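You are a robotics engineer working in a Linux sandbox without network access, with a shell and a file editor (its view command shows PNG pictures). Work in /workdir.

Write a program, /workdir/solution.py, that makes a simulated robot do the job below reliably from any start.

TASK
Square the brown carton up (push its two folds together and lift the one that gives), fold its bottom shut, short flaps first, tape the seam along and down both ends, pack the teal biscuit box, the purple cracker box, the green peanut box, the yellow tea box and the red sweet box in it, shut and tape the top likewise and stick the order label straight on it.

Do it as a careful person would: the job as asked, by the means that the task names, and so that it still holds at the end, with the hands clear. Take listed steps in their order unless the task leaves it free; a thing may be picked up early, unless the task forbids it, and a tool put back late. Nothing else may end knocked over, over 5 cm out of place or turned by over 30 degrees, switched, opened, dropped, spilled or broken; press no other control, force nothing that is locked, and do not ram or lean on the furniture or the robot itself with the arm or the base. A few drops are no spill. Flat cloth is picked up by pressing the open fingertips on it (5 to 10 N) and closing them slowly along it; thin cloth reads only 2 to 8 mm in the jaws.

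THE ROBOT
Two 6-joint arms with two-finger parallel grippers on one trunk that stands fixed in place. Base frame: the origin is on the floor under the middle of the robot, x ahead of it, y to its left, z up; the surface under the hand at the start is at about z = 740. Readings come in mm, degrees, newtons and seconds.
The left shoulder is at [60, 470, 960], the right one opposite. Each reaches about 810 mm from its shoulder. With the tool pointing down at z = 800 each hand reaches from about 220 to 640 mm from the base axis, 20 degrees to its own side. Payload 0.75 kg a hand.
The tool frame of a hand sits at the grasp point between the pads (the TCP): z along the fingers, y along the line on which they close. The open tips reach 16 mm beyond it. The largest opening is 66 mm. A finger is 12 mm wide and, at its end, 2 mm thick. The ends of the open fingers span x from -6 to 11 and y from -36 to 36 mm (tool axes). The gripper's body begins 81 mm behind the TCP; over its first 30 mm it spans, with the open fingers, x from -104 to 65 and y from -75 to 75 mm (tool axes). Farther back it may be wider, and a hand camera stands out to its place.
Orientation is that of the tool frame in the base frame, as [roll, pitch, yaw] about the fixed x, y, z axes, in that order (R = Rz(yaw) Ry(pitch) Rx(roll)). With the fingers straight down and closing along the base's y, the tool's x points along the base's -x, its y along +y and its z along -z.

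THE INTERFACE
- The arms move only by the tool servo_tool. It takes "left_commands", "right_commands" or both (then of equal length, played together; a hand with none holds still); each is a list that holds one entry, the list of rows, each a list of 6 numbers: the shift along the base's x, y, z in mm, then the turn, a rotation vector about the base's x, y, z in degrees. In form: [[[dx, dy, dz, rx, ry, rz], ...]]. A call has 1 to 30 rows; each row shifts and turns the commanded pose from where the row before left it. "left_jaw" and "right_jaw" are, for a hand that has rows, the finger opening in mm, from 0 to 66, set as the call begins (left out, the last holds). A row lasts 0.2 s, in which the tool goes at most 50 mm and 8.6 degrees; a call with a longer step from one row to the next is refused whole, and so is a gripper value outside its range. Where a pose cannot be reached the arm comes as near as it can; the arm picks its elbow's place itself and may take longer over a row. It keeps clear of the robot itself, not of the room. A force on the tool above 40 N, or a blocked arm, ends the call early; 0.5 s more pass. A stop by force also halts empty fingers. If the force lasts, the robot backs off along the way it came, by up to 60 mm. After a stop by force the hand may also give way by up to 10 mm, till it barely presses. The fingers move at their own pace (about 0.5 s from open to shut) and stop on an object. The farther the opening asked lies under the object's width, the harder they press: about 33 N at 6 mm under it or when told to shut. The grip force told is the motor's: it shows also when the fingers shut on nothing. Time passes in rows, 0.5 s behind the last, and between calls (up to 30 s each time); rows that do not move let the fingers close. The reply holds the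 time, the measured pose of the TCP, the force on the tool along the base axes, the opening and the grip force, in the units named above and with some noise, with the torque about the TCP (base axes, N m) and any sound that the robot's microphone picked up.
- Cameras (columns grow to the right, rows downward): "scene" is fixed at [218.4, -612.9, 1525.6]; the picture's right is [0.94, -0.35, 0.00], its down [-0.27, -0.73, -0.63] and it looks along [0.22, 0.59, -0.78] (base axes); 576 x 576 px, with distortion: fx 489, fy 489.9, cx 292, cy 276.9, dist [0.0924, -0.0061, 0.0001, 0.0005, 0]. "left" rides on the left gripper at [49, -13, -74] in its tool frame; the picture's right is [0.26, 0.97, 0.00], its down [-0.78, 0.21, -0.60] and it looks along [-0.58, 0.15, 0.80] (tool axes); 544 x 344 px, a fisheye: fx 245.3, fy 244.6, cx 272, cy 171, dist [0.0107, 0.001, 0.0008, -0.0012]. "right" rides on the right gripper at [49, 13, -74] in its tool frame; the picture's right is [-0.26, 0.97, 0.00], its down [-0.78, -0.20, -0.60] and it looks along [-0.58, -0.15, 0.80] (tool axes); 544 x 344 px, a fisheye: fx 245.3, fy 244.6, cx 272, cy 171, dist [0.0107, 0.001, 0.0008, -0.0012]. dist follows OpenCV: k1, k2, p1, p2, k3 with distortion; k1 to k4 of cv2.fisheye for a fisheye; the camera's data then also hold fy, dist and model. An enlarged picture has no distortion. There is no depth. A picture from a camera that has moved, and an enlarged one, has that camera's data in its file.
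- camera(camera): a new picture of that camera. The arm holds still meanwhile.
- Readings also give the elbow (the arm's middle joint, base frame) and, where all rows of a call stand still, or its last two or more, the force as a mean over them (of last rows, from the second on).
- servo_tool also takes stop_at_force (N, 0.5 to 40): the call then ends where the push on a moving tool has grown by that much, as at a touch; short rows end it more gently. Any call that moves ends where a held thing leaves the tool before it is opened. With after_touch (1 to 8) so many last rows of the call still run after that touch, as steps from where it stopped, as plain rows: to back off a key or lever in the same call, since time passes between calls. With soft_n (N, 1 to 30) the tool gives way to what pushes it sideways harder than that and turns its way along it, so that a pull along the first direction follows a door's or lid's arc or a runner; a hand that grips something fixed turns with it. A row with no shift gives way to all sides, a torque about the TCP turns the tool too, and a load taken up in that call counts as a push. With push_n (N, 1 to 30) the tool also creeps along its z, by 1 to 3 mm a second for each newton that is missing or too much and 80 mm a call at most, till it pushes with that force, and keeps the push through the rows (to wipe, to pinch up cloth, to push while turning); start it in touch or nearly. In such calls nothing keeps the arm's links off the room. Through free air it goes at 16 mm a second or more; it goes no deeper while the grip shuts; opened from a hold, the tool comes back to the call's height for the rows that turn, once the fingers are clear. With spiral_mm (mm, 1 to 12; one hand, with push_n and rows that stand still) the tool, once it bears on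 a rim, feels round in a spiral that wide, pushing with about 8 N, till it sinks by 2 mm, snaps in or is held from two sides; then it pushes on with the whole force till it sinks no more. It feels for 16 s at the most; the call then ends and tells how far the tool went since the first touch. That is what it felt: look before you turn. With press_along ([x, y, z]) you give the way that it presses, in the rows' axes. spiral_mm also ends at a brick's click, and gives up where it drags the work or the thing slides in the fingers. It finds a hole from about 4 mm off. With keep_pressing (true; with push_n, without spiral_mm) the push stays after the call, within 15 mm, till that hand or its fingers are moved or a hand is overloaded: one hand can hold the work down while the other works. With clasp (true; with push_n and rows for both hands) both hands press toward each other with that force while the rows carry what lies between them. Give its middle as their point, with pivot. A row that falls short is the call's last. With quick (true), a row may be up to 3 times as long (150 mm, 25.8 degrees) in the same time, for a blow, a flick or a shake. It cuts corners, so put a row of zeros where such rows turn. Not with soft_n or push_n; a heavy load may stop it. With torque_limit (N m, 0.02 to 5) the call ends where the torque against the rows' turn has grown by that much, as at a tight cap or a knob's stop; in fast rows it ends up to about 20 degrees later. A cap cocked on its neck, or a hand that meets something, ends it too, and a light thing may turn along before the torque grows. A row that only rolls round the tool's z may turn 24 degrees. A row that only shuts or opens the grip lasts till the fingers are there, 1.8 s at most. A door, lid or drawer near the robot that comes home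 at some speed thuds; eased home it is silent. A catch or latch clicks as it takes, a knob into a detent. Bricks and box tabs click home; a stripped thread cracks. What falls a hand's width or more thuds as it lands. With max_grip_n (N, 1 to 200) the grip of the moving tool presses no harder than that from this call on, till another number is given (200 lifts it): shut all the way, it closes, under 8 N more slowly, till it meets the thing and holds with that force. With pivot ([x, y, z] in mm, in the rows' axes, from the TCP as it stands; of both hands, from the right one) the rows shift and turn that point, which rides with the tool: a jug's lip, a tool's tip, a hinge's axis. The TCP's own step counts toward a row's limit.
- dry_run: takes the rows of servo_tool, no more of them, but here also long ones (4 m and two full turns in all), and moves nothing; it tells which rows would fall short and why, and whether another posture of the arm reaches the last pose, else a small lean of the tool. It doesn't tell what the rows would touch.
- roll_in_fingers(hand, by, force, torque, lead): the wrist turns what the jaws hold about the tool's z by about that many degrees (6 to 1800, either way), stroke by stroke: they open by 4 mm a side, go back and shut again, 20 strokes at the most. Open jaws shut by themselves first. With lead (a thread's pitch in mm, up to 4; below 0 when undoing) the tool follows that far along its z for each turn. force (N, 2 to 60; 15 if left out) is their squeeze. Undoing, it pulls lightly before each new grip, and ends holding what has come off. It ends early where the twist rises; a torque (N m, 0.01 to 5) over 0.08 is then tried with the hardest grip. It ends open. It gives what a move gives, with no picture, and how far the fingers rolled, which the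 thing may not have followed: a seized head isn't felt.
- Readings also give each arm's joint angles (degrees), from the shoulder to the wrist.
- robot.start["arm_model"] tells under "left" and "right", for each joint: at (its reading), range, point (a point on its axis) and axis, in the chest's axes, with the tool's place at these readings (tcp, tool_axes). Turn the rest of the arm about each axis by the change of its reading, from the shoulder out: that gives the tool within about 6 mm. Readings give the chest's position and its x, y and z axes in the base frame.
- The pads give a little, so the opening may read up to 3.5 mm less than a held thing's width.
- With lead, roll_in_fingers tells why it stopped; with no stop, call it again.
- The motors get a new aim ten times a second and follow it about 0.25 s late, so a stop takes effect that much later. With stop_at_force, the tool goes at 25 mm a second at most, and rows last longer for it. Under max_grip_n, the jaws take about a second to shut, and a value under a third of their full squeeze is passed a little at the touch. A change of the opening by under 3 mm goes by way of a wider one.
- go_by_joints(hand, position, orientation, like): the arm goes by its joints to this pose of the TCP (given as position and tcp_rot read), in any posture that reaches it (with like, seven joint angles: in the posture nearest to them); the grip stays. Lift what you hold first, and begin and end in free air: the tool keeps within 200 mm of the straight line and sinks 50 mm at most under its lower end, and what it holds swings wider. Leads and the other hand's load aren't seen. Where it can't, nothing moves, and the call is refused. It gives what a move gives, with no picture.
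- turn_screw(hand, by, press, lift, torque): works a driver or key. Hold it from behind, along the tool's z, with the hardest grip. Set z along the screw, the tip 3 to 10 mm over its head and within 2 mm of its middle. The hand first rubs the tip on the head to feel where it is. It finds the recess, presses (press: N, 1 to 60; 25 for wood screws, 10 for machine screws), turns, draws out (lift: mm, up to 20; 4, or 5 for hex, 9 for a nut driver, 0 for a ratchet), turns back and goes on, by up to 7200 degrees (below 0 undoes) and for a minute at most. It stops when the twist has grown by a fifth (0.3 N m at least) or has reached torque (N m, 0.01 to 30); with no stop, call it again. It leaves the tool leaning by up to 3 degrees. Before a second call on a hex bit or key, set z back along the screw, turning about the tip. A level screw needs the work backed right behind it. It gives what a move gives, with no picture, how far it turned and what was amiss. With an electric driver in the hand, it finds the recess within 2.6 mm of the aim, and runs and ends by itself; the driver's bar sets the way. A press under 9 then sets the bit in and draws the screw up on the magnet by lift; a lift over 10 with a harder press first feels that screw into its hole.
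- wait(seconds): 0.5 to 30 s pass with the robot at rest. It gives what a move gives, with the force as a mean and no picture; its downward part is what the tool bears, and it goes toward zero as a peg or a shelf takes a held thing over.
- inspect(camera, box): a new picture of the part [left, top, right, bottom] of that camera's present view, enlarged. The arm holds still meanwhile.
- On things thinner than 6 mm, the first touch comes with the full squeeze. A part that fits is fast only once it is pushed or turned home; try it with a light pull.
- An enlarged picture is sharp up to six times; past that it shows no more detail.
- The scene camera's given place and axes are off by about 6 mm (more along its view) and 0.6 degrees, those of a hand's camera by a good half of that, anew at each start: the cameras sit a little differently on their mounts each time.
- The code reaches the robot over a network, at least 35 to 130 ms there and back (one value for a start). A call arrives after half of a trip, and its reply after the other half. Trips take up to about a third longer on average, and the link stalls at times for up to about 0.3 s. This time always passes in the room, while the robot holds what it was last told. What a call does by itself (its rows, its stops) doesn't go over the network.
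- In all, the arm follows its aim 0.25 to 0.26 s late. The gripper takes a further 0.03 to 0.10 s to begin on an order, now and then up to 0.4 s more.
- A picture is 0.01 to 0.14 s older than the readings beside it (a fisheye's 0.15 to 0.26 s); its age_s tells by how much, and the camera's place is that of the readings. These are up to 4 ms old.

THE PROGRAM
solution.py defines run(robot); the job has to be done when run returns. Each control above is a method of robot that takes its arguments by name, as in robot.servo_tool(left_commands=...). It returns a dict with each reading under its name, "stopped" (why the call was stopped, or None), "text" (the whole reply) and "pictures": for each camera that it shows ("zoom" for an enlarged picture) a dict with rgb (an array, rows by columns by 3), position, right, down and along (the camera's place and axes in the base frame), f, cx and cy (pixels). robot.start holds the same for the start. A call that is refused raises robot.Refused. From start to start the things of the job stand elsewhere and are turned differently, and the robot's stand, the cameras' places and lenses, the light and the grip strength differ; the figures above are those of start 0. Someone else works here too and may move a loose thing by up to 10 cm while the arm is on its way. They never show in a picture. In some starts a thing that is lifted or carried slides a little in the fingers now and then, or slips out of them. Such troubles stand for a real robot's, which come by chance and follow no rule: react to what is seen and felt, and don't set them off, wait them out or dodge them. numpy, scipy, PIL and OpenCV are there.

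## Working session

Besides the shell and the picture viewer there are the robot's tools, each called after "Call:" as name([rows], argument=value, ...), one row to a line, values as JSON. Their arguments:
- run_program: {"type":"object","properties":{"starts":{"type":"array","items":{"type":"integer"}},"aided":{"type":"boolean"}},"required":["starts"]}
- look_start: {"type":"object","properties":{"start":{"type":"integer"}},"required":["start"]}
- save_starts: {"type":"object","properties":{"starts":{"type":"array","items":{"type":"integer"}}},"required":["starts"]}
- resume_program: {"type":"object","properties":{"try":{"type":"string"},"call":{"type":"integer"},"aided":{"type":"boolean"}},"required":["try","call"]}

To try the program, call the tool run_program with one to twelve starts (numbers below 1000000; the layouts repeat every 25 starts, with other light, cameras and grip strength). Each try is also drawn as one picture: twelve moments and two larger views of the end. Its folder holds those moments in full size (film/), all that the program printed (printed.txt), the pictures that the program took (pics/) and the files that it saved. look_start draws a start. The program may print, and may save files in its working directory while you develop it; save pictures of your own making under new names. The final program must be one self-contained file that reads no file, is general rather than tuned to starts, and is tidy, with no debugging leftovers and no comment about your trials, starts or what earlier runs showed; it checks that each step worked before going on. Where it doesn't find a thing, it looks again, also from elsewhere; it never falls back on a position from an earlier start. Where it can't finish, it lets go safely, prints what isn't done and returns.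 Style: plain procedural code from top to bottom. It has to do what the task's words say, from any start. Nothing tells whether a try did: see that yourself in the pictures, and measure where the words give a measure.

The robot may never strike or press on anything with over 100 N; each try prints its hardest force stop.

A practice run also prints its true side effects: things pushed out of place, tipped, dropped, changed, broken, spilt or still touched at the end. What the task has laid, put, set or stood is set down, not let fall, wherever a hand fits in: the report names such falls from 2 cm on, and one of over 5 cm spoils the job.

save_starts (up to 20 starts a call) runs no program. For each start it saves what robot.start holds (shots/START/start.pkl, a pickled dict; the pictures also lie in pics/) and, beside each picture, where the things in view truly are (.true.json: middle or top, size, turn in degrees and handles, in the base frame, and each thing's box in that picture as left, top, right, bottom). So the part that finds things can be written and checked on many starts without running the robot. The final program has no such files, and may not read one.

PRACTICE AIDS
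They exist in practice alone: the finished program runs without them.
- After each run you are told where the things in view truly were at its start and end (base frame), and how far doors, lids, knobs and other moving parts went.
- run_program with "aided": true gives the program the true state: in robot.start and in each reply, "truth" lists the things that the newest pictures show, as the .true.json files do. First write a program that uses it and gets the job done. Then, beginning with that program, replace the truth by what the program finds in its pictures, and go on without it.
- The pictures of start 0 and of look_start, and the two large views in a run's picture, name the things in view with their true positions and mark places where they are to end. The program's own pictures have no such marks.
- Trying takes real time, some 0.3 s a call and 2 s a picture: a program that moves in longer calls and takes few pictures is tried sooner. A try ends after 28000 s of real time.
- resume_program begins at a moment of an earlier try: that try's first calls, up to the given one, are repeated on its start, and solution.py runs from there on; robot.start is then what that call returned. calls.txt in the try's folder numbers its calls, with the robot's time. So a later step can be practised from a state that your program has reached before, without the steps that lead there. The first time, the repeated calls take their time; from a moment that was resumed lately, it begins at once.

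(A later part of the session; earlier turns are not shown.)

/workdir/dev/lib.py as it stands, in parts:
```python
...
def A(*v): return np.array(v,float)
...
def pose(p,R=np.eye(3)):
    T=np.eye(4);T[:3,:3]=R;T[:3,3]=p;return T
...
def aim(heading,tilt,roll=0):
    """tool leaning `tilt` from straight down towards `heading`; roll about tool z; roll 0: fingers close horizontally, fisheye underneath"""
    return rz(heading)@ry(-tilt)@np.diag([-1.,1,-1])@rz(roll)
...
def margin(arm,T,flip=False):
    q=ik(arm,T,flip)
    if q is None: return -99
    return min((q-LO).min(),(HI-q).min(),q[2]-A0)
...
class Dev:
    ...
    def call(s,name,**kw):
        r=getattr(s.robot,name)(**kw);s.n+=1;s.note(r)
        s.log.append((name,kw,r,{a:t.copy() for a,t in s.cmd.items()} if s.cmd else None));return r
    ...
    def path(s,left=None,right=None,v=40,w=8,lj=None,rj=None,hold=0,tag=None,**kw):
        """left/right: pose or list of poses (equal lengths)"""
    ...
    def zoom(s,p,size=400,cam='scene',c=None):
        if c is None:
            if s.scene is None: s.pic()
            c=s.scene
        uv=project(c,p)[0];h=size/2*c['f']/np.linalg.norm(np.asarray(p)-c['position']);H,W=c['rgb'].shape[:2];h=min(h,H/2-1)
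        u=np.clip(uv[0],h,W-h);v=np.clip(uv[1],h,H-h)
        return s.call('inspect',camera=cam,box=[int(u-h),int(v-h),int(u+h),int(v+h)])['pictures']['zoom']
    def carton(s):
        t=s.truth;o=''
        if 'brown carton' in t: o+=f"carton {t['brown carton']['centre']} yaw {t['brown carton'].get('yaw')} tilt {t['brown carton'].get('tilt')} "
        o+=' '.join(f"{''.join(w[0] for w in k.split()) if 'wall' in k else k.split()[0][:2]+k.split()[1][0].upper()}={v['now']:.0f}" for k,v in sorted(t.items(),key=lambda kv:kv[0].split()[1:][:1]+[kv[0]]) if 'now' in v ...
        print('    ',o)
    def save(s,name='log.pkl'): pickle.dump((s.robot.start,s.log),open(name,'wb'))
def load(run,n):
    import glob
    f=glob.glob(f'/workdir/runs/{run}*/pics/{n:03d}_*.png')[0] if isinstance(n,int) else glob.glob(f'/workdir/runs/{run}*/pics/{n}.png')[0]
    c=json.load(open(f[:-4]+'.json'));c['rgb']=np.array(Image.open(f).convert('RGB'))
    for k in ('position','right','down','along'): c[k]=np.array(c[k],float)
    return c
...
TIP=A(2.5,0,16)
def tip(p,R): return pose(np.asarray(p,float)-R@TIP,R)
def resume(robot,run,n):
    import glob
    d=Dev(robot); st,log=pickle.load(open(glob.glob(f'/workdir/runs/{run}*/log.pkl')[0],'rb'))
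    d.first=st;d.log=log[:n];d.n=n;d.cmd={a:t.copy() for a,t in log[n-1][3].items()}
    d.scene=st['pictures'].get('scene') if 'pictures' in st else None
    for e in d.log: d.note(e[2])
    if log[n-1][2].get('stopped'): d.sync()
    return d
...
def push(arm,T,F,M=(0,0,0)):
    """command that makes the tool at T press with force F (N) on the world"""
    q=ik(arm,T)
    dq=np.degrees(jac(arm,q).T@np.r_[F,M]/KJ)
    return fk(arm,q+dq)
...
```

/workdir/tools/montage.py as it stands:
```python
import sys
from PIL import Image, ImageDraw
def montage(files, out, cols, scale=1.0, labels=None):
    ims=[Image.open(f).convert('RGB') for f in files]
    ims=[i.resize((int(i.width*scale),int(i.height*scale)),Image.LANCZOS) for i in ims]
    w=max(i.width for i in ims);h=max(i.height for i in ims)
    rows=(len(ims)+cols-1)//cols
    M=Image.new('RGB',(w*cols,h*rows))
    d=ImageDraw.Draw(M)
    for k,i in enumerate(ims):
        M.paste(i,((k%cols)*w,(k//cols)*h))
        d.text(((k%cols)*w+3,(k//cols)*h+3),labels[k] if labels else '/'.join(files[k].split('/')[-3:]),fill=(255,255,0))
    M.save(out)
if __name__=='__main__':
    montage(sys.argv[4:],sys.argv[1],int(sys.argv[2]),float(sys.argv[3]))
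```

```bash
cd /workdir; cat dev/lib.py; cat solution.py; ls runs
```

```text
"""development helpers (not the final program)"""
import numpy as np, cv2, json, pickle, time
from scipy.spatial.transform import Rotation as Rot
from PIL import Image
np.set_printoptions(precision=1,suppress=True,linewidth=200)
SH={'left':np.array([60,470,960.]),'right':np.array([60,-470,960.])}
SG={'left':-1.,'right':1.}
L1=305.94;L2=300.;L3=199.7;A0=11.31
LO=np.array([-175,-104,2,-175,-105,-175.]);HI=np.array([175,70,178,175,126,175.])
def A(*v): return np.array(v,float)
def unit(v): v=np.asarray(v,float); return v/np.linalg.norm(v)
def rv(v): return Rot.from_rotvec(np.asarray(v,float),degrees=True).as_matrix()
def rx(a): return rv([a,0,0])
def ry(a): return rv([0,a,0])
def rz(a): return rv([0,0,a])
def logr(R): return Rot.from_matrix(R).as_rotvec(degrees=True)
def pose(p,R=np.eye(3)):
    T=np.eye(4);T[:3,:3]=R;T[:3,3]=p;return T
def inv(T): return pose(-T[:3,:3].T@T[:3,3],T[:3,:3].T)
def ap(T,p): return np.asarray(p,float)@T[:3,:3].T+T[:3,3]
def frame(z,y=None,x=None):
    z=unit(z)
    if y is not None:
        x=unit(np.cross(y,z))
    else:
        x=unit(np.asarray(x,float)-z*np.dot(x,z))
    return np.column_stack([x,np.cross(z,x),z])
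def aim(heading,tilt,roll=0):
    """tool leaning `tilt` from straight down towards `heading`; roll about tool z; roll 0: fingers close horizontally, fisheye underneath"""
    return rz(heading)@ry(-tilt)@np.diag([-1.,1,-1])@rz(roll)
def fk(arm,q,full=False):
    s=SG[arm]
    R=rz(s*q[0]); R2=R@ry(q[1]); e=SH[arm]+R2@A(60,0,300)
    R3=R2@ry(q[2]); w=e+R3@A(0,0,L2)
    R6=R3@rz(s*q[3])@ry(q[4])@rz(s*q[5])
    T=pose(w+R6[:,2]*L3,R6)
    return (T,e,w) if full else T
def ik(arm,T,flip=False):
    s=SG[arm]; w=T[:3,3]-T[:3,2]*L3-SH[arm]
    h=np.degrees(np.arctan2(w[1],w[0])); r=np.hypot(w[0],w[1]); d=np.linalg.norm(w)
    c=(d*d-L1*L1-L2*L2)/(2*L1*L2)
    if abs(c)>1: return None
    b=np.arccos(c); q2=np.degrees(np.arctan2(r,w[2])-np.arctan2(L2*np.sin(b),L1+L2*c))-A0; q3=np.degrees(b)+A0
    M=(rz(h)@ry(q2+q3)).T@T[:3,:3]
    q5=np.degrees(np.arccos(np.clip(M[2,2],-1,1))); q4=np.degrees(np.arctan2(M[1,2],M[0,2])); q6=np.degrees(np.arctan2(M[2,1],-M[2,0]))
    if flip: q5=-q5;q4=(q4+360)%360-180;q6=(q6+360)%360-180
    return A(s*h,q2,q3,s*q4,q5,s*q6)
def margin(arm,T,flip=False):
    q=ik(arm,T,flip)
    if q is None: return -99
    return min((q-LO).min(),(HI-q).min(),q[2]-A0)
def meas(r,arm): return pose(r[arm+'_position'],Rot.from_euler('xyz',r[arm+'_tcp_rot'],degrees=True).as_matrix())
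def joints(r,arm): return np.delete(np.array(r[arm+'_joint angles']),2)
def cam_R(c): 
    u,_,vt=np.linalg.svd(np.column_stack([c['right'],c['down'],c['along']])); return u@vt
def project(c,P,T=None):
    if T is None: T=pose(c['position'],cam_R(c))
    q=(np.asarray(P,float).reshape(-1,3)-T[:3,3])@T[:3,:3]
    fx=c['f'];fy=c.get('fy',fx);m=c.get('model')
    if m=='fisheye':
        r=np.hypot(q[:,0],q[:,1])+1e-9; t=np.arctan2(r,q[:,2]); k=c['dist']
        td=t*(1+k[0]*t**2+k[1]*t**4+k[2]*t**6+k[3]*t**8); x=q[:,0]/r*td;y=q[:,1]/r*td
    else:
        x=q[:,0]/q[:,2];y=q[:,1]/q[:,2]
        if m:
            k=c['dist'];r2=x*x+y*y;g=1+k[0]*r2+k[1]*r2**2+k[4]*r2**3
            x,y=x*g+2*k[2]*x*y+k[3]*(r2+2*x*x),y*g+k[2]*(r2+2*y*y)+2*k[3]*x*y
    return np.column_stack([x*fx+c['cx'],y*fy+c['cy']])
def rays(c,uv,T=None):
    if T is None: T=pose(c['position'],cam_R(c))
    uv=np.asarray(uv,float).reshape(-1,2);fx=c['f'];fy=c.get('fy',fx);m=c.get('model')
    x=(uv[:,0]-c['cx'])/fx;y=(uv[:,1]-c['cy'])/fy
    if m=='fisheye':
        td=np.hypot(x,y)+1e-9;t=td.copy();k=c['dist']
        for _ in range(8): t=td/(1+k[0]*t**2+k[1]*t**4+k[2]*t**6+k[3]*t**8)
        d=np.column_stack([x/td*np.sin(t),y/td*np.sin(t),np.cos(t)])
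    else:
        if m:
            k=c['dist'];x0,y0=x.copy(),y.copy()
            for _ in range(8):
                r2=x*x+y*y;g=1+k[0]*r2+k[1]*r2**2+k[4]*r2**3
                x,y=(x0-2*k[2]*x*y-k[3]*(r2+2*x*x))/g,(y0-k[2]*(r2+2*y*y)-2*k[3]*x*y)/g
        d=np.column_stack([x,y,np.ones_like(x)]);d/=np.linalg.norm(d,axis=1)[:,None]
    return T[:3,3],d@T[:3,:3].T
def on_plane(c,uv,z,T=None):
    o,d=rays(c,uv,T); return o+d*((z-o[2])/d[:,2])[:,None]
def interp(T0,T1,t): return pose(T0[:3,3]+(T1[:3,3]-T0[:3,3])*t,rv(logr(T1[:3,:3]@T0[:3,:3].T)*t)@T0[:3,:3])
def nrows(T0,T1,v,w): return max(1,int(np.ceil(max(np.linalg.norm(T1[:3,3]-T0[:3,3])/v,np.linalg.norm(logr(T1[:3,:3]@T0[:3,:3].T))/w)-1e-6)))
class Dev:
    def __init__(s,robot,cmd=None):
        s.robot=robot;s.r=robot.start;s.n=0;s.log=[];s.truth={}
        s.cmd={a:meas(s.r,a) for a in SH} if 'left_position' in s.r else None
        s.scene=None
        s.note(s.r)
    def note(s,r):
        if 'left_position' in r: s.r=r
        s.truth={t['name'].replace('brown carton ',''):t for t in r.get('truth',[])}
        if 'scene' in r.get('pictures',{}): s.scene=r['pictures']['scene']
    def call(s,name,**kw):
        r=getattr(s.robot,name)(**kw);s.n+=1;s.note(r)
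        s.log.append((name,kw,r,{a:t.copy() for a,t in s.cmd.items()} if s.cmd else None));return r
    def sync(s,arms=('left','right')):
        if s.cmd is None or 'left_position' not in s.r: s.call('wait',seconds=0.5); s.cmd={}
        for a in arms: s.cmd[a]=meas(s.r,a)
    def T(s,a): return meas(s.r,a)
    def show(s,tag='',arms=('left','right')):
        r=s.r;o=f"[{s.n}] {tag} t={r['time_s']}"
        for a in arms:
            T=meas(r,a);c=s.cmd[a]
            o+=f" |{a[0].upper()} p{T[:3,3]} e{T[:3,3]-c[:3,3]} er{logr(T[:3,:3]@c[:3,:3].T)} F{np.array(r[a+'_contact_force'])} w{r[a+'_gripper_width']}"
        if r['stopped']: o+=' STOP '+str(r['stopped'])
        for l in r['text'].split('\n'):
            if not l.startswith(('time_s','left_','right_','chest','left joints','right joints')) and l.strip(): o+=' >>'+l
        print(o)
    def path(s,left=None,right=None,v=40,w=8,lj=None,rj=None,hold=0,tag=None,**kw):
        """left/right: pose or list of poses (equal lengths)"""
        P={a:([p] if isinstance(p,np.ndarray) else list(p)) for a,p in (('left',left),('right',right)) if p is not None}
        n=max(len(p) for p in P.values())
        for a in P: P[a]=P[a]+[P[a][-1]]*(n-len(P[a]))
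        cur={a:s.cmd[a] for a in P};seq={a:[] for a in P}
        for k in range(n):
            m=max(nrows(cur[a],P[a][k],v,w) for a in P)
            for a in P:
                seq[a]+=[interp(cur[a],P[a][k],(i+1)/m) for i in range(m)];cur[a]=P[a][k]
        for a in P: seq[a]+=[cur[a]]*hold
        N=len(next(iter(seq.values())))
        for i in range(0,N,30):
            args=dict(kw)
            for a in P:
                rows=[];c=s.cmd[a]
                for T in seq[a][i:i+30]:
                    rows.append([float(x) for x in np.r_[T[:3,3]-c[:3,3],logr(T[:3,:3]@c[:3,:3].T)]]);c=T
                args[a+'_commands']=[rows];s.cmd[a]=c
                j=lj if a=='left' else rj
                if j is not None: args[a+'_jaw']=j
            r=s.call('servo_tool',**args)
            if r['stopped']:
                s.show(tag or 'stopped',list(P)); s.sync(list(P)); return r
        if tag is not None: s.show(tag,list(P))
        return r
    def go(s,a,T,jaw=None,**kw): return s.path(**{a:T,a[0]+'j':jaw},**kw)
    def rel(s,a,d,**kw):
        T=s.cmd[a].copy();T[:3,3]+=d;return s.go(a,T,**kw)
    def jaw(s,a,j,n=3,**kw): return s.go(a,s.cmd[a],jaw=j,hold=n-1,**kw)
    def pic(s,cam='scene'): return s.call('camera',camera=cam)['pictures'][cam]
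    def zoom(s,p,size=400,cam='scene',c=None):
        if c is None:
            if s.scene is None: s.pic()
            c=s.scene
        uv=project(c,p)[0];h=size/2*c['f']/np.linalg.norm(np.asarray(p)-c['position']);H,W=c['rgb'].shape[:2];h=min(h,H/2-1)
        u=np.clip(uv[0],h,W-h);v=np.clip(uv[1],h,H-h)
        return s.call('inspect',camera=cam,box=[int(u-h),int(v-h),int(u+h),int(v+h)])['pictures']['zoom']
    def carton(s):
        t=s.truth;o=''
        if 'brown carton' in t: o+=f"carton {t['brown carton']['centre']} yaw {t['brown carton'].get('yaw')} tilt {t['brown carton'].get('tilt')} "
        o+=' '.join(f"{''.join(w[0] for w in k.split()) if 'wall' in k else k.split()[0][:2]+k.split()[1][0].upper()}={v['now']:.0f}" for k,v in sorted(t.items(),key=lambda kv:kv[0].split()[1:][:1]+[kv[0]]) if 'now' in v)
        print('    ',o)
    def save(s,name='log.pkl'): pickle.dump((s.robot.start,s.log),open(name,'wb'))
def load(run,n):
    import glob
    f=glob.glob(f'/workdir/runs/{run}*/pics/{n:03d}_*.png')[0] if isinstance(n,int) else glob.glob(f'/workdir/runs/{run}*/pics/{n}.png')[0]
    c=json.load(open(f[:-4]+'.json'));c['rgb']=np.array(Image.open(f).convert('RGB'))
    for k in ('position','right','down','along'): c[k]=np.array(c[k],float)
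    return c
def ortho(c,T,u0,u1,v0,v1,res=1.,grid=0,Tc=None):
    """picture of the plane z=0 of frame T; columns = x of T, rows = -y of T"""
    u=np.arange(u0,u1,res);v=np.arange(v1,v0,-res);U,V=np.meshgrid(u,v)
    uv=project(c,ap(T,np.column_stack([U.ravel(),V.ravel(),0*U.ravel()])),Tc).astype(np.float32).reshape(*U.shape,2)
    im=cv2.remap(c['rgb'],uv[...,0]-0.5,uv[...,1]-0.5,cv2.INTER_CUBIC)
    if grid:
        o=im.copy()
        for x in range(int(np.ceil(u0/grid))*grid,int(u1),grid):
            k=int(round((x-u0)/res));cv2.line(o,(k,0),(k,im.shape[0]),(0,255,255),1);cv2.putText(im,str(x),(k+1,10),0,0.35,(255,255,255))
        for y in range(int(np.ceil(v0/grid))*grid,int(v1),grid):
            k=int(round((v1-y)/res));cv2.line(o,(0,k),(im.shape[1],k),(0,255,255),1);cv2.putText(im,str(y),(0,k-1),0,0.35,(255,255,255))
        im=cv2.addWeighted(im,0.75,o,0.25,0)
    return im
def put(ims,cols=1,name='/workdir/view/m.png',scale=1):
    h=max(i.shape[0] for i in ims);w=max(i.shape[1] for i in ims);R=(len(ims)+cols-1)//cols
    M=np.zeros((h*R,w*cols,3),np.uint8)
    for k,i in enumerate(ims):
        if i.ndim==2: i=np.dstack([i]*3)
        M[k//cols*h:k//cols*h+i.shape[0],k%cols*w:k%cols*w+i.shape[1]]=i
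    if scale!=1: M=cv2.resize(M,None,fx=scale,fy=scale,interpolation=cv2.INTER_AREA)
    Image.fromarray(M).save(name)
TIP=A(2.5,0,16)
def tip(p,R): return pose(np.asarray(p,float)-R@TIP,R)
def resume(robot,run,n):
    import glob
    d=Dev(robot); st,log=pickle.load(open(glob.glob(f'/workdir/runs/{run}*/log.pkl')[0],'rb'))
    d.first=st;d.log=log[:n];d.n=n;d.cmd={a:t.copy() for a,t in log[n-1][3].items()}
    d.scene=st['pictures'].get('scene') if 'pictures' in st else None
    for e in d.log: d.note(e[2])
    if log[n-1][2].get('stopped'): d.sync()
    return d
def _save(s,name='log.pkl'): pickle.dump((getattr(s,'first',s.robot.start),s.log),open(name,'wb'))
Dev.save=_save
def jac(arm,q):
    """6x6: (m/rad ; rad/rad)"""
    T=fk(arm,q);J=np.zeros((6,6))
    for i in range(6):
        dq=q.copy();dq[i]+=1e-3;U=fk(arm,dq)
        J[:3,i]=(U[:3,3]-T[:3,3])/1000/np.radians(1e-3);J[3:,i]=logr(U[:3,:3]@T[:3,:3].T)/1e-3
    return J
def ik_near(arm,T,q0):
    c=[q for q in (ik(arm,T),ik(arm,T,True)) if q is not None]
    return min(c,key=lambda q:np.abs(q-q0).sum()) if c else None
KJ=A(62,220,230,60,100,20)
def push(arm,T,F,M=(0,0,0)):
    """command that makes the tool at T press with force F (N) on the world"""
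    q=ik(arm,T)
    dq=np.degrees(jac(arm,q).T@np.r_[F,M]/KJ)
    return fk(arm,q+dq)
def wall(d):
    t=d.truth
    for k in ('left wall','right wall'):
        if k in t: return t[k]['now']
    return 180-t['back wall']['now']
import sys;sys.path.insert(0,'/workdir/dev')
from lib import *
def run(robot):
    d=resume(robot,'014',29)
    def C(th,yA,r=146): t=np.radians(th);return A(432,yA-220-r*np.cos(t),742+r*np.sin(t))
    d.call('wait',seconds=30);d.carton()
    for th in (80,65,50,35):
        d.path(right=tip(C(th,50,155)+A(0,0,-12),aim(70,0)),v=8);d.carton()
    d.path(right=tip(A(400,-330,900),aim(70,0)),tag='off');d.carton()
    d.call('wait',seconds=5);d.zoom(A(434,-25,800),500);d.carton()
    d.save()
003_start2
004_start2
005_start1
005_start3
006_start2
007_start2
008_start2
009_start2
010_start2
011_start2
012_start2
013_start2
014_start2
015_start2
```

View /workdir/start0/pics/000_scene.png

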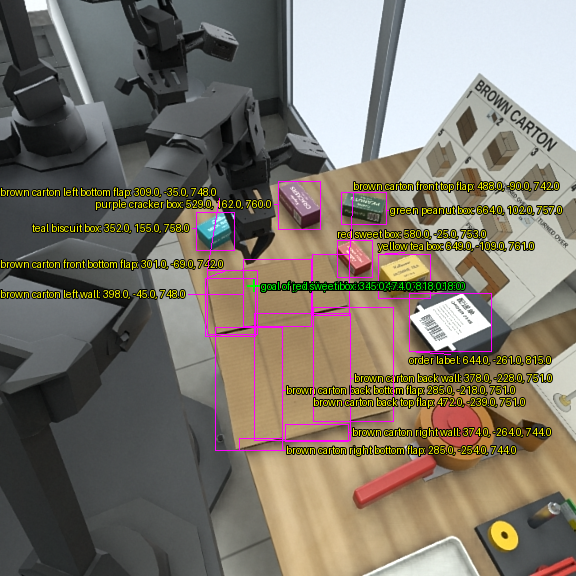

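```bash
cd /workdir; ls view runs/014_start2 runs/014_start2/pics; cat runs/014_start2/calls.txt | cut -c1-150; python -c "
import json
t=json.load(open('shots/2/pics/000_scene.true.json'))
print(json.dumps(t)[:5000])"
```

```text
runs/014_start2:
calls.txt
film
film.png
log.pkl
pics
printed.txt
solution.py

runs/014_start2/pics:
040_zoom.json
040_zoom.png
049_zoom.json
049_zoom.png

view:
m.png
1 2.5 s servo_tool
2 2.5 s camera
3 3.9 s servo_tool
4 5.5 s servo_tool
5 6.8 s servo_tool
6 8.2 s servo_tool
7 9.5 s servo_tool
8 9.6 s inspect
9 9.6 s inspect
10 11.2 s servo_tool
11 12.4 s servo_tool
12 13.7 s servo_tool
13 14.9 s servo_tool
14 16.3 s servo_tool
15 17.6 s servo_tool
16 19.0 s servo_tool
17 20.1 s servo_tool
18 21.4 s servo_tool
19 22.4 s servo_tool
20 23.8 s servo_tool
21 25.1 s servo_tool
22 26.3 s servo_tool
23 27.6 s servo_tool
24 29.2 s servo_tool
25 30.6 s servo_tool
26 31.9 s servo_tool
27 33.3 s servo_tool
28 34.9 s servo_tool
29 34.9 s inspect
30 36.7 s servo_tool
31 38.5 s servo_tool
32 40.2 s servo_tool
33 42.0 s servo_tool
34 43.2 s servo_tool
35 48.7 s wait
36 48.8 s inspect
{"time_s": 0.0, "things": [{"name": "brown carton", "centre": [434.0, 50.0, 742.0], "size": [220.0, 111.0, 4.0], "yaw": -90.0, "tilt": 0, "foot_top_z": [740.0, 743.0], "box": [243, 317, 360, 381]}, {"name": "teal biscuit box", "centre": [359.0, 225.0, 758.0], "size": [115.0, 50.0, 36.0], "yaw": 2.0, "tilt": 0, "foot_top_z": [740.0, 776.0], "box": [229, 372, 312, 457]}, {"name": "brown carton inside", "top": [384.0, 50.0, 818.0], "size": [208.0, 138.0], "yaw": -90.0}, {"name": "purple cracker box", "centre": [319.0, 326.0, 760.0], "size": [110.0, 48.0, 40.0], "yaw": 175.0, "tilt": 0, "foot_top_z": [740.0, 780.0], "box": [196, 437, 276, 530]}, {"name": "green peanut box", "centre":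 [509.0, 253.0, 757.0], "size": [90.0, 45.0, 34.0], "yaw": -135.0, "tilt": 0, "foot_top_z": [740.0, 774.0], "box": [155, 343, 221, 379]}, {"name": "yellow tea box", "centre": [667.0, 123.0, 761.0], "size": [80.0, 52.0, 42.0], "yaw": 96.0, "tilt": 0, "foot_top_z": [740.0, 782.0], "box": [159, 225, 217, 283]}, {"name": "red sweet box", "centre": [606.0, 313.0, 753.0], "size": [70.0, 40.0, 26.0], "yaw": -93.0, "tilt": 0, "foot_top_z": [740.0, 766.0], "box": [110, 326, 147, 363]}, {"name": "order label", "centre": [649.0, -145.0, 815.0], "size": [76.0, 114.0, 0.0], "yaw": -90.0, "tilt": 0, "foot_top_z": [814.0, 816.0], "box": [268, 133, 342, 185]}, {"name": "brown carton back bottom flap", "centre": [340.0, -100.0, 751.0], "handles": [[310.0, -136.0, 751.0]], "moves": "turns", "axis": [0.0, -1.0, 0.0], "pivot": [378.0, -100.0, 751.0], "now": 0.0, "shut_open": [90.0, 0.0], "box": [360, 243, 477, 346]}, {"name": "brown carton front bottom flap", "centre": [340.0, 50.0, 742.0], "handles": [[310.0, 86.0, 742.0]], "moves": "turns", "axis": [0.0, 1.0, 0.0], "pivot": [378.0, 50.0, 742.0], "now": 0.0, "shut_open": [90.0, 0.0], "box": [294, 318, 421, 413]}, {"name": "brown carton back wall", "centre": [434.0, -100.0, 751.0], "moves": "turns", "axis": [-1.0, 0.0, 0.0], "pivot": [434.0, -210.0, 749.0], "now": 178.0, "shut_open": [90.0, 0.0], "box": [308, 208, 442, 319]}, {"name": "brown carton left bottom flap", "centre": [344.0, 85.0, 748.0], "handles": [[314.0, 61.0, 749.0]], "moves": "turns", "axis": [0.0, -1.0, 0.03], "pivot": [382.0, 85.0, 748.0], "now": 0.0, "shut_open": [90.0, 0.0], "box": [292, 317, 392, 410]}, {"name": "brown carton left wall", "centre": [434.0, 85.0, 748.0], "moves": "turns", "axis": [-1.0, 0.0, 0.0], "pivot": [434.0, 10.0, 749.0], "now": 2.0, "shut_open": [90.0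, 0.0], "box": [244, 279, 356, 378]}, {"name": "brown carton back top flap", "centre": [528.0, -100.0, 751.0], "handles": [[558.0, -100.0, 751.0]], "moves": "turns", "axis": [0.0, 1.0, 0.0], "pivot": [490.0, -100.0, 751.0], "now": 0.0, "shut_open": [90.0, 0.0], "box": [278, 189, 390, 277]}, {"name": "brown carton front top flap", "centre": [528.0, 50.0, 742.0], "handles": [[558.0, 50.0, 742.0]], "moves": "turns", "axis": [0.0, -1.0, 0.0], "pivot": [490.0, 50.0, 742.0], "now": 0.0, "shut_open": [90.0, 0.0], "box": [213, 254, 308, 334]}, {"name": "brown carton left top flap", "centre": [524.0, 85.0, 748.0], "handles": [[554.0, 85.0, 748.0]], "moves": "turns", "axis": [0.0, 1.0, -0.03], "pivot": [486.0, 85.0, 748.0], "now": 0.0, "shut_open": [90.0, 0.0], "box": [215, 256, 308, 334]}]}
```

```bash
cd /workdir; sed -n 1,40p runs/014_start2/solution.py; tail -12 runs/015_start2/printed.txt | cut -c1-260; cat runs/015_start2/calls.txt | tail -9
```

```text
import sys;sys.path.insert(0,'/workdir/dev')
from lib import *
def run(robot):
    d=resume(robot,'010',20)
    def C(th,yA,r=146): t=np.radians(th);return A(432,yA-220-r*np.cos(t),742+r*np.sin(t))
    for th,f,yA,tl,tr in ((28,10,163,12,10),(35,6,160,15,8),(45,4,135,25,5),(55,3,112,33,0),(65,3,90,40,0),(75,3,70,45,0),(85,2,50,45,0),(95,2,50,45,0)):
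        d.path(left=push('left',tip(A(436,yA,743),aim(-60,tl)),A(0,-f,-6 if f>5 else 0)),right=push('right',tip(C(th,yA)+A(0,0,-(th-28)*.15),aim(70,tr)),A(0,f,0)),v=8,hold=1);d.carton()
    d.zoom(A(434,-25,800),500);d.carton();d.save()
    for th in (80,65,50,35):
        d.path(right=tip(C(th,50,155)+A(0,0,-12),aim(70,0)),v=8);d.carton()
    d.path(right=tip(A(400,-330,900),aim(70,0)),tag='off');d.carton()
    d.call('wait',seconds=5);d.zoom(A(434,-25,800),500);d.carton()
    d.save()
     carton [451.0, -29.0, 745.0] yaw -94.0 tilt 2 baB=0 frB=0 leB=5 riB=-0 leT=0 bw=94 lw=86 rw=86
     carton [443.0, -43.0, 744.0] yaw -91.0 tilt 1 baB=0 frB=0 leB=1 riB=-0 leT=0 bw=103 lw=77 rw=77
     carton [440.0, -47.0, 744.0] yaw -90.0 tilt 1 baB=0 leB=1 riB=-0 leT=0 bw=116 lw=64 rw=64
     carton [440.0, -47.0, 744.0] yaw -91.0 tilt 1 baB=0 leB=1 riB=-0 leT=0 bw=133 lw=47 rw=47
     carton [440.0, -48.0, 744.0] yaw -91.0 tilt 1 frB=0 leB=1 riB=-0 leT=0 bw=140 lw=40 rw=40
[35] off t=73.7 |R p[ 399.5 -326.3  914.6] e[-1.4  1.4 -1.4] er[0.6 1.7 0.1] F[ 7.7  4.  -2.9] w0.0
     carton [438.0, -51.0, 744.0] yaw -90.0 tilt 1 frB=0 leB=1 riB=-0 frT=0 leT=0 lw=39 rw=39
     carton [438.0, -51.0, 744.0] yaw -90.0 tilt 1 frB=0 leB=1 riB=-0 frT=0 leT=0 lw=39 rw=39
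29 34.9 s inspect
30 65.5 s wait
31 67.3 s servo_tool
32 69.0 s servo_tool
33 70.8 s servo_tool
34 72.5 s servo_tool
35 73.7 s servo_tool
36 79.3 s wait
37 79.3 s inspect
```

```bash
cd /workdir; cat > solution.py <<'E'
import sys;sys.path.insert(0,'/workdir/dev')
from lib import *
def run(robot):
    d=resume(robot,'015',37)
    yB=-161
    def P(th,o=40): t=np.radians(th);return A(436,yB-150*np.cos(t)+o,747+150*np.sin(t))
    R=aim(90,30,90)
    def far(p,w=40):
        # fingertip that lies towards +y
        s=np.sign(R[1,1]);return pose(p-R@(TIP+A(0,s*w/2,0)),R)
    print(margin('right',far(P(39))),margin('right',far(P(170))))
    d.path(right=far(P(39,20)+A(0,0,40)),rj=40,left=tip(A(436,70,743),aim(-60,45)))
    d.path(right=far(P(39,45)+A(0,0,3)),v=10,tag='hook');d.carton()
    for th,f in ((50,(0,3,0)),(62,(0,3,-1)),(75,(0,3,-4)),(85,(0,2,-7))):
        d.path(right=push('right',far(P(th)),A(*f)),v=10,hold=1,tag=th);d.carton()
    d.zoom(A(434,-25,800),500)
    d.path(left=[tip(A(400,150,800),aim(-60,45)),tip(A(350,330,950),aim(-60,20))]);d.carton()
    for th in (100,115,130,145,160,170):
        d.path(right=push('right',far(P(th)),A(0,1,-7)),v=12,hold=1,tag=th);d.carton()
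    d.zoom(A(434,-25,800),500);d.save()
    for th in (150,130,110,90):
        d.path(right=push('right',far(P(th)),A(0,0,-3)),v=15);d.carton()
    d.path(right=far(P(90)+A(0,0,80)),tag='off');d.carton()
    d.call('wait',seconds=5);d.zoom(A(434,-25,800),500);d.carton()
    d.save()
E
```

```text
(no output)
```

Call:
resume_program(try="015_start2", call=37, aided=true)

```text
start 2: the program ran to its end; ended at 113 s after 22 calls; force stops 0; side effects: none; picture: runs/016_start2/film.png
truly, at the start (base frame, mm): brown carton middle [434.0, 50.0, 742.0], turned -90.0 degrees; teal biscuit box middle [359.0, 225.0, 758.0], turned 2.0 degrees; brown carton inside top [384.0, 50.0, 818.0], turned -90.0 degrees; purple cracker box middle [319.0, 326.0, 760.0], turned 175.0 degrees; green peanut box middle [509.0, 253.0, 757.0], turned -135.0 degrees; yellow tea box middle [667.0, 123.0, 761.0], turned 96.0 degrees; red sweet box middle [606.0, 313.0, 753.0], turned -93.0 degrees; order label middle [649.0, -145.0, 815.0], turned -90.0 degrees; brown carton back bottom flap middle [340.0, -100.0, 751.0], turned to 0.0 degrees (shut 90.0, open 0.0); brown carton front bottom flap middle [340.0, 50.0, 742.0], turned to 0.0 degrees (shut 90.0, open 0.0); brown carton back wall middle [434.0, -100.0, 751.0], turned to 178.0 degrees (shut 90.0, open 0.0); brown carton left bottom flap middle [344.0, 85.0, 748.0], turned to 0.0 degrees (shut 90.0, open 0.0); brown carton left wall middle [434.0, 85.0, 748.0], turned to 2.0 degrees (shut 90.0, open 0.0); brown carton back top flap middle [528.0, -100.0, 751.0], turned to 0.0 degrees (shut 90.0, open 0.0); brown carton front top flap middle [528.0, 50.0, 742.0], turned to 0.0 degrees (shut 90.0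, open 0.0); brown carton left top flap middle [524.0, 85.0, 748.0], turned to 0.0 degrees (shut 90.0, open 0.0)
truly, at the end (base frame, mm): brown carton middle [444.0, 16.0, 742.0], turned -91.0 degrees; teal biscuit box middle [356.0, 227.0, 758.0], turned 3.0 degrees; brown carton inside top [395.0, 17.0, 818.0], turned -91.0 degrees; purple cracker box middle [319.0, 326.0, 760.0], turned 175.0 degrees; green peanut box middle [509.0, 253.0, 757.0], turned -135.0 degrees; yellow tea box middle [667.0, 123.0, 761.0], turned 96.0 degrees; red sweet box middle [606.0, 313.0, 753.0], turned -93.0 degrees; order label middle [649.0, -145.0, 815.0], turned -90.0 degrees; brown carton back wall middle [441.0, -133.0, 766.0], turned to 172.4 degrees (shut 90.0, open 0.0); brown carton back bottom flap middle [347.0, -130.0, 766.0], turned to 0.0 degrees (shut 90.0, open 0.0); brown carton back top flap middle [535.0, -135.0, 766.0], turned to 0.0 degrees (shut 90.0, open 0.0); brown carton right bottom flap middle [350.0, -166.0, 752.0], turned to -0.0 degrees (shut 90.0, open 0.0); red tape gun middle [473.0, -316.0, 769.0], turned 2.0 degrees; brown carton left wall middle [445.0, 52.0, 756.0], turned to 7.6 degrees (shut 90.0, open 0.0); brown carton front bottom flap middle [351.0, 18.0, 742.0], turned to 0.1 degrees (shut 90.0, open 0.0); brown carton front top flap middle [538.0, 14.0, 742.0], turned to 0.0 degrees (shut 90.0, open 0.0)
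truly, parts that move: brown carton back bottom flap turns from 90 (shut) to 0 (open) degrees: 0 at the start, 0 to 0 on the way, 0 at the end; brown carton front bottom flap turns from 90 (shut) to 0 (open) degrees: 0 at the start, 0 to 0.1 on the way, 0.1 at the end; brown carton back wall turns from 90 (shut) to 0 (open) degrees: 178 at the start, 93.5 to 178 on the way, 172.4 at the end; brown carton left bottom flap turns from 90 (shut) to 0 (open) degrees: 0 at the start, 0 to 5.3 on the way, 0.2 at the end; brown carton left wall turns from 90 (shut) to 0 (open) degrees: 2 at the start, 2 to 86.5 on the way, 7.6 at the end; brown carton back top flap turns from 90 (shut) to 0 (open) degrees: 0 at the start, 0 to 0 on the way, 0 at the end; brown carton front top flap turns from 90 (shut) to 0 (open) degrees: 0 at the start, 0 to 0 on the way, 0 at the end; brown carton left top flap turns from 90 (shut) to 0 (open) degrees: 0 at the start, 0 to 0 on the way, 0 at the end
aB=0 leB=1 riB=-0 baT=0 leT=0 riT=-0 bw=147 lw=33 rw=33
[42] 75 t=87.9 |R p[ 429.4 -181.6  891.3] e[-2.3 -2.8  0.2] er[ 0.4  0.2 -0.4] F[-7.4 -3.4 -0.4] w40.1
     carton [440.0, -33.0, 742.0] yaw -91.0 tilt 0 baB=0 leB=1 riB=-0 baT=0 leT=0 riT=-0 bw=147 lw=33 rw=33
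[43] 85 t=89.3 |R p[ 428.3 -160.7  892.5] e[-3.3 -3.5  2.3] er[ 0.6  0.3 -0.4] F[-5.5 -3.5  0.4] w40.1
     carton [440.0, -33.0, 742.0] yaw -91.0 tilt 0 baB=0 frB=0 leB=1 riB=-0 baT=0 leT=0 bw=147 lw=33 rw=33
     carton [440.0, -33.0, 742.0] yaw -91.0 tilt 0 baB=0 frB=0 riB=-0 baT=0 riT=-0 bw=147 lw=33 rw=33
[46] 100 t=93.4 |R p[ 430.1 -124.8  890. ] e[-3.  -3.7  3. ] er[ 0.5  0.2 -0.1] F[-8.5 -5.8  0.8] w40.1
     carton [440.0, -33.0, 742.0] yaw -91.0 tilt 0 baB=0 frB=0 leB=1 riB=-0 baT=0 riT=-0 bw=147 lw=33 rw=33
[47] 115 t=95.0 |R p[429.1 -87.3 875.4] e[-3.7 -3.2  1.1] er[ 0.1  0.2 -0.1] F[-7.8 -6.4 -0.4] w40.1
     carton [440.0, -33.0, 742.0] yaw -91.0 tilt 0 baB=0 frB=0 leB=1 riB=-0 baT=0 leT=0 bw=147 lw=33 rw=33
[48] 130 t=96.5 |R p[430.4 -56.7 852. ] e[-2.  -5.2 -0.4] er[ 0.1  0.2 -0.1] F[-8.2 -7.2  3.2] w40.1
     carton [441.0, -26.0, 742.0] yaw -91.0 tilt 0 baB=0 frB=0 leB=1 baT=0 frT=0 leT=0 bw=149 lw=31 rw=31
[49] 145 t=98.1 |R p[430.5 -32.4 822.8] e[-1.4 -6.9 -0.1] er[-0.1  0.1 -0.1] F[-7.5 -8.5  2.5] w40.1
     carton [442.0, 1.0, 742.0] yaw -92.0 tilt 0 baB=0 frB=0 leB=1 baT=0 frT=0 leT=0 bw=161 lw=19 rw=19
[50] 160 t=99.7 |R p[429.1 -15.3 788.2] e[-2.2 -7.3  0.4] er[-0.2  0.2 -0.2] F[-7.2 -8.3  4.2] w40.1
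     carton [443.0, 13.0, 742.0] yaw -93.0 tilt 0 baB=0 frB=0 leB=0 baT=0 frT=0 leT=0 bw=175 lw=5 rw=5
[51] 170 t=101.0 |R p[434.4  -5.3 779.4] e[ 3.5 -3.7 16.9] er[ 1.3 -0.3 -1.2] F[ -8.7 -11.9  18.4] w39.6
     carton [448.0, 23.0, 742.0] yaw -93.0 tilt 0 baB=0 frB=0 leB=0 baT=0 frT=0 leT=0 bw=178 lw=2 rw=2
     carton [444.0, 16.0, 742.0] yaw -91.0 tilt 0 baB=0 frB=0 leB=0 frT=0 leT=0 bw=172 lw=8 rw=8
     carton [444.0, 16.0, 742.0] yaw -91.0 tilt 0 baB=0 frB=0 leB=0 baT=0 frT=0 bw=172 lw=8 rw=8
     carton [444.0, 16.0, 742.0] yaw -91.0 tilt 0 baB=0 frB=0 riB=-0 baT=0 riT=0 bw=172 lw=8 rw=8
     carton [444.0, 16.0, 742.0] yaw -91.0 tilt 0 baB=0 frB=0 riB=-0 baT=0 riT=0 bw=172 rw=8
[57] off t=107.7 |R p[ 436.2 -149.4  968.7] e[ -2.3  -3.1 -12.2] er[-0.2  1.5 -0.6] F[ 0.1  0.  -5.5] w40.1
     carton [444.0, 16.0, 742.0] yaw -91.0 tilt 0 baB=0 riB=-0 baT=0 riT=0 bw=172 lw=8 rw=8
     carton [444.0, 16.0, 742.0] yaw -91.0 tilt 0 baB=0 riB=-0 baT=0 riT=0 bw=172 lw=8 rw=8
```

```bash
cd /workdir; head -8 runs/016_start2/printed.txt | cut -c1-260; ls runs/016_start2/film runs/016_start2/pics; python tools/montage.py view/m.png 2 0.8 runs/016_start2/pics/037_zoom.png runs/016_start2/pics/044_zoom.png
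```

```text
48.06350689000201 18.803679513260555
[39] hook t=83.5 |R p[ 441.5 -264.7  854.2] e[ 3.  -6.8  5.9] er[ 0.4 -0.4 -0.6] F[ 1.1 -3.3  4.8] w40.3
     carton [439.0, -38.0, 742.0] yaw -89.0 tilt 0 baB=0 leB=1 riB=-0 leT=0 riT=-0 bw=148 lw=32 rw=32
[40] 50 t=84.8 |R p[ 429.7 -237.3  860.6] e[-5.1 -2.5 -6.2] er[ 0.2  1.3 -0.1] F[-1.6 -0.1 -5.6] w40.1
     carton [440.0, -33.0, 742.0] yaw -91.0 tilt 0 baB=0 leB=1 riB=-0 baT=0 leT=0 riT=-0 bw=147 lw=33 rw=33
[41] 62 t=86.4 |R p[ 428.9 -212.   873.8] e[-4.9 -2.9 -9.3] er[ 0.2  1.3 -0.4] F[ 0.4  1.  -5.1] w40.1
     carton [440.0, -33.0, 742.0] yaw -91.0 tilt 0 baB=0 leB=1 riB=-0 baT=0 leT=0 riT=-0 bw=147 lw=33 rw=33
[42] 75 t=87.9 |R p[ 429.4 -181.6  891.3] e[-2.3 -2.8  0.2] er[ 0.4  0.2 -0.4] F[-7.4 -3.4 -0.4] w40.1
runs/016_start2/film:
00_35s.png
01_66s.png
02_71s.png
03_71s.png
04_79s.png
05_85s.png
06_92s.png
07_98s.png
08_104s.png
09_104s.png
10_113s.png
11_113s.png

runs/016_start2/pics:
054_zoom.json
054_zoom.png
062_zoom.json
062_zoom.png
072_zoom.json
072_zoom.png
081_zoom.json
081_zoom.pngTraceback (most recent call last):
  File "/workdir/tools/montage.py", line 15, in <module>
    montage(sys.argv[4:],sys.argv[1],int(sys.argv[2]),float(sys.argv[3]))
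    ~~~~~~~^^^^^^^^^^^^^^^^^^^^^^^^^^^^^^^^^^^^^^^^^^^^^^^^^^^^^^^^^^^^^^
  File "/workdir/tools/montage.py", line 4, in montage
    ims=[Image.open(f).convert('RGB') for f in files]
         ~~~~~~~~~~^^^
    fp = builtins.open(filename, "rb")
FileNotFoundError: [Errno 2] No such file or directory: 'runs/016_start2/pics/037_zoom.png'
```

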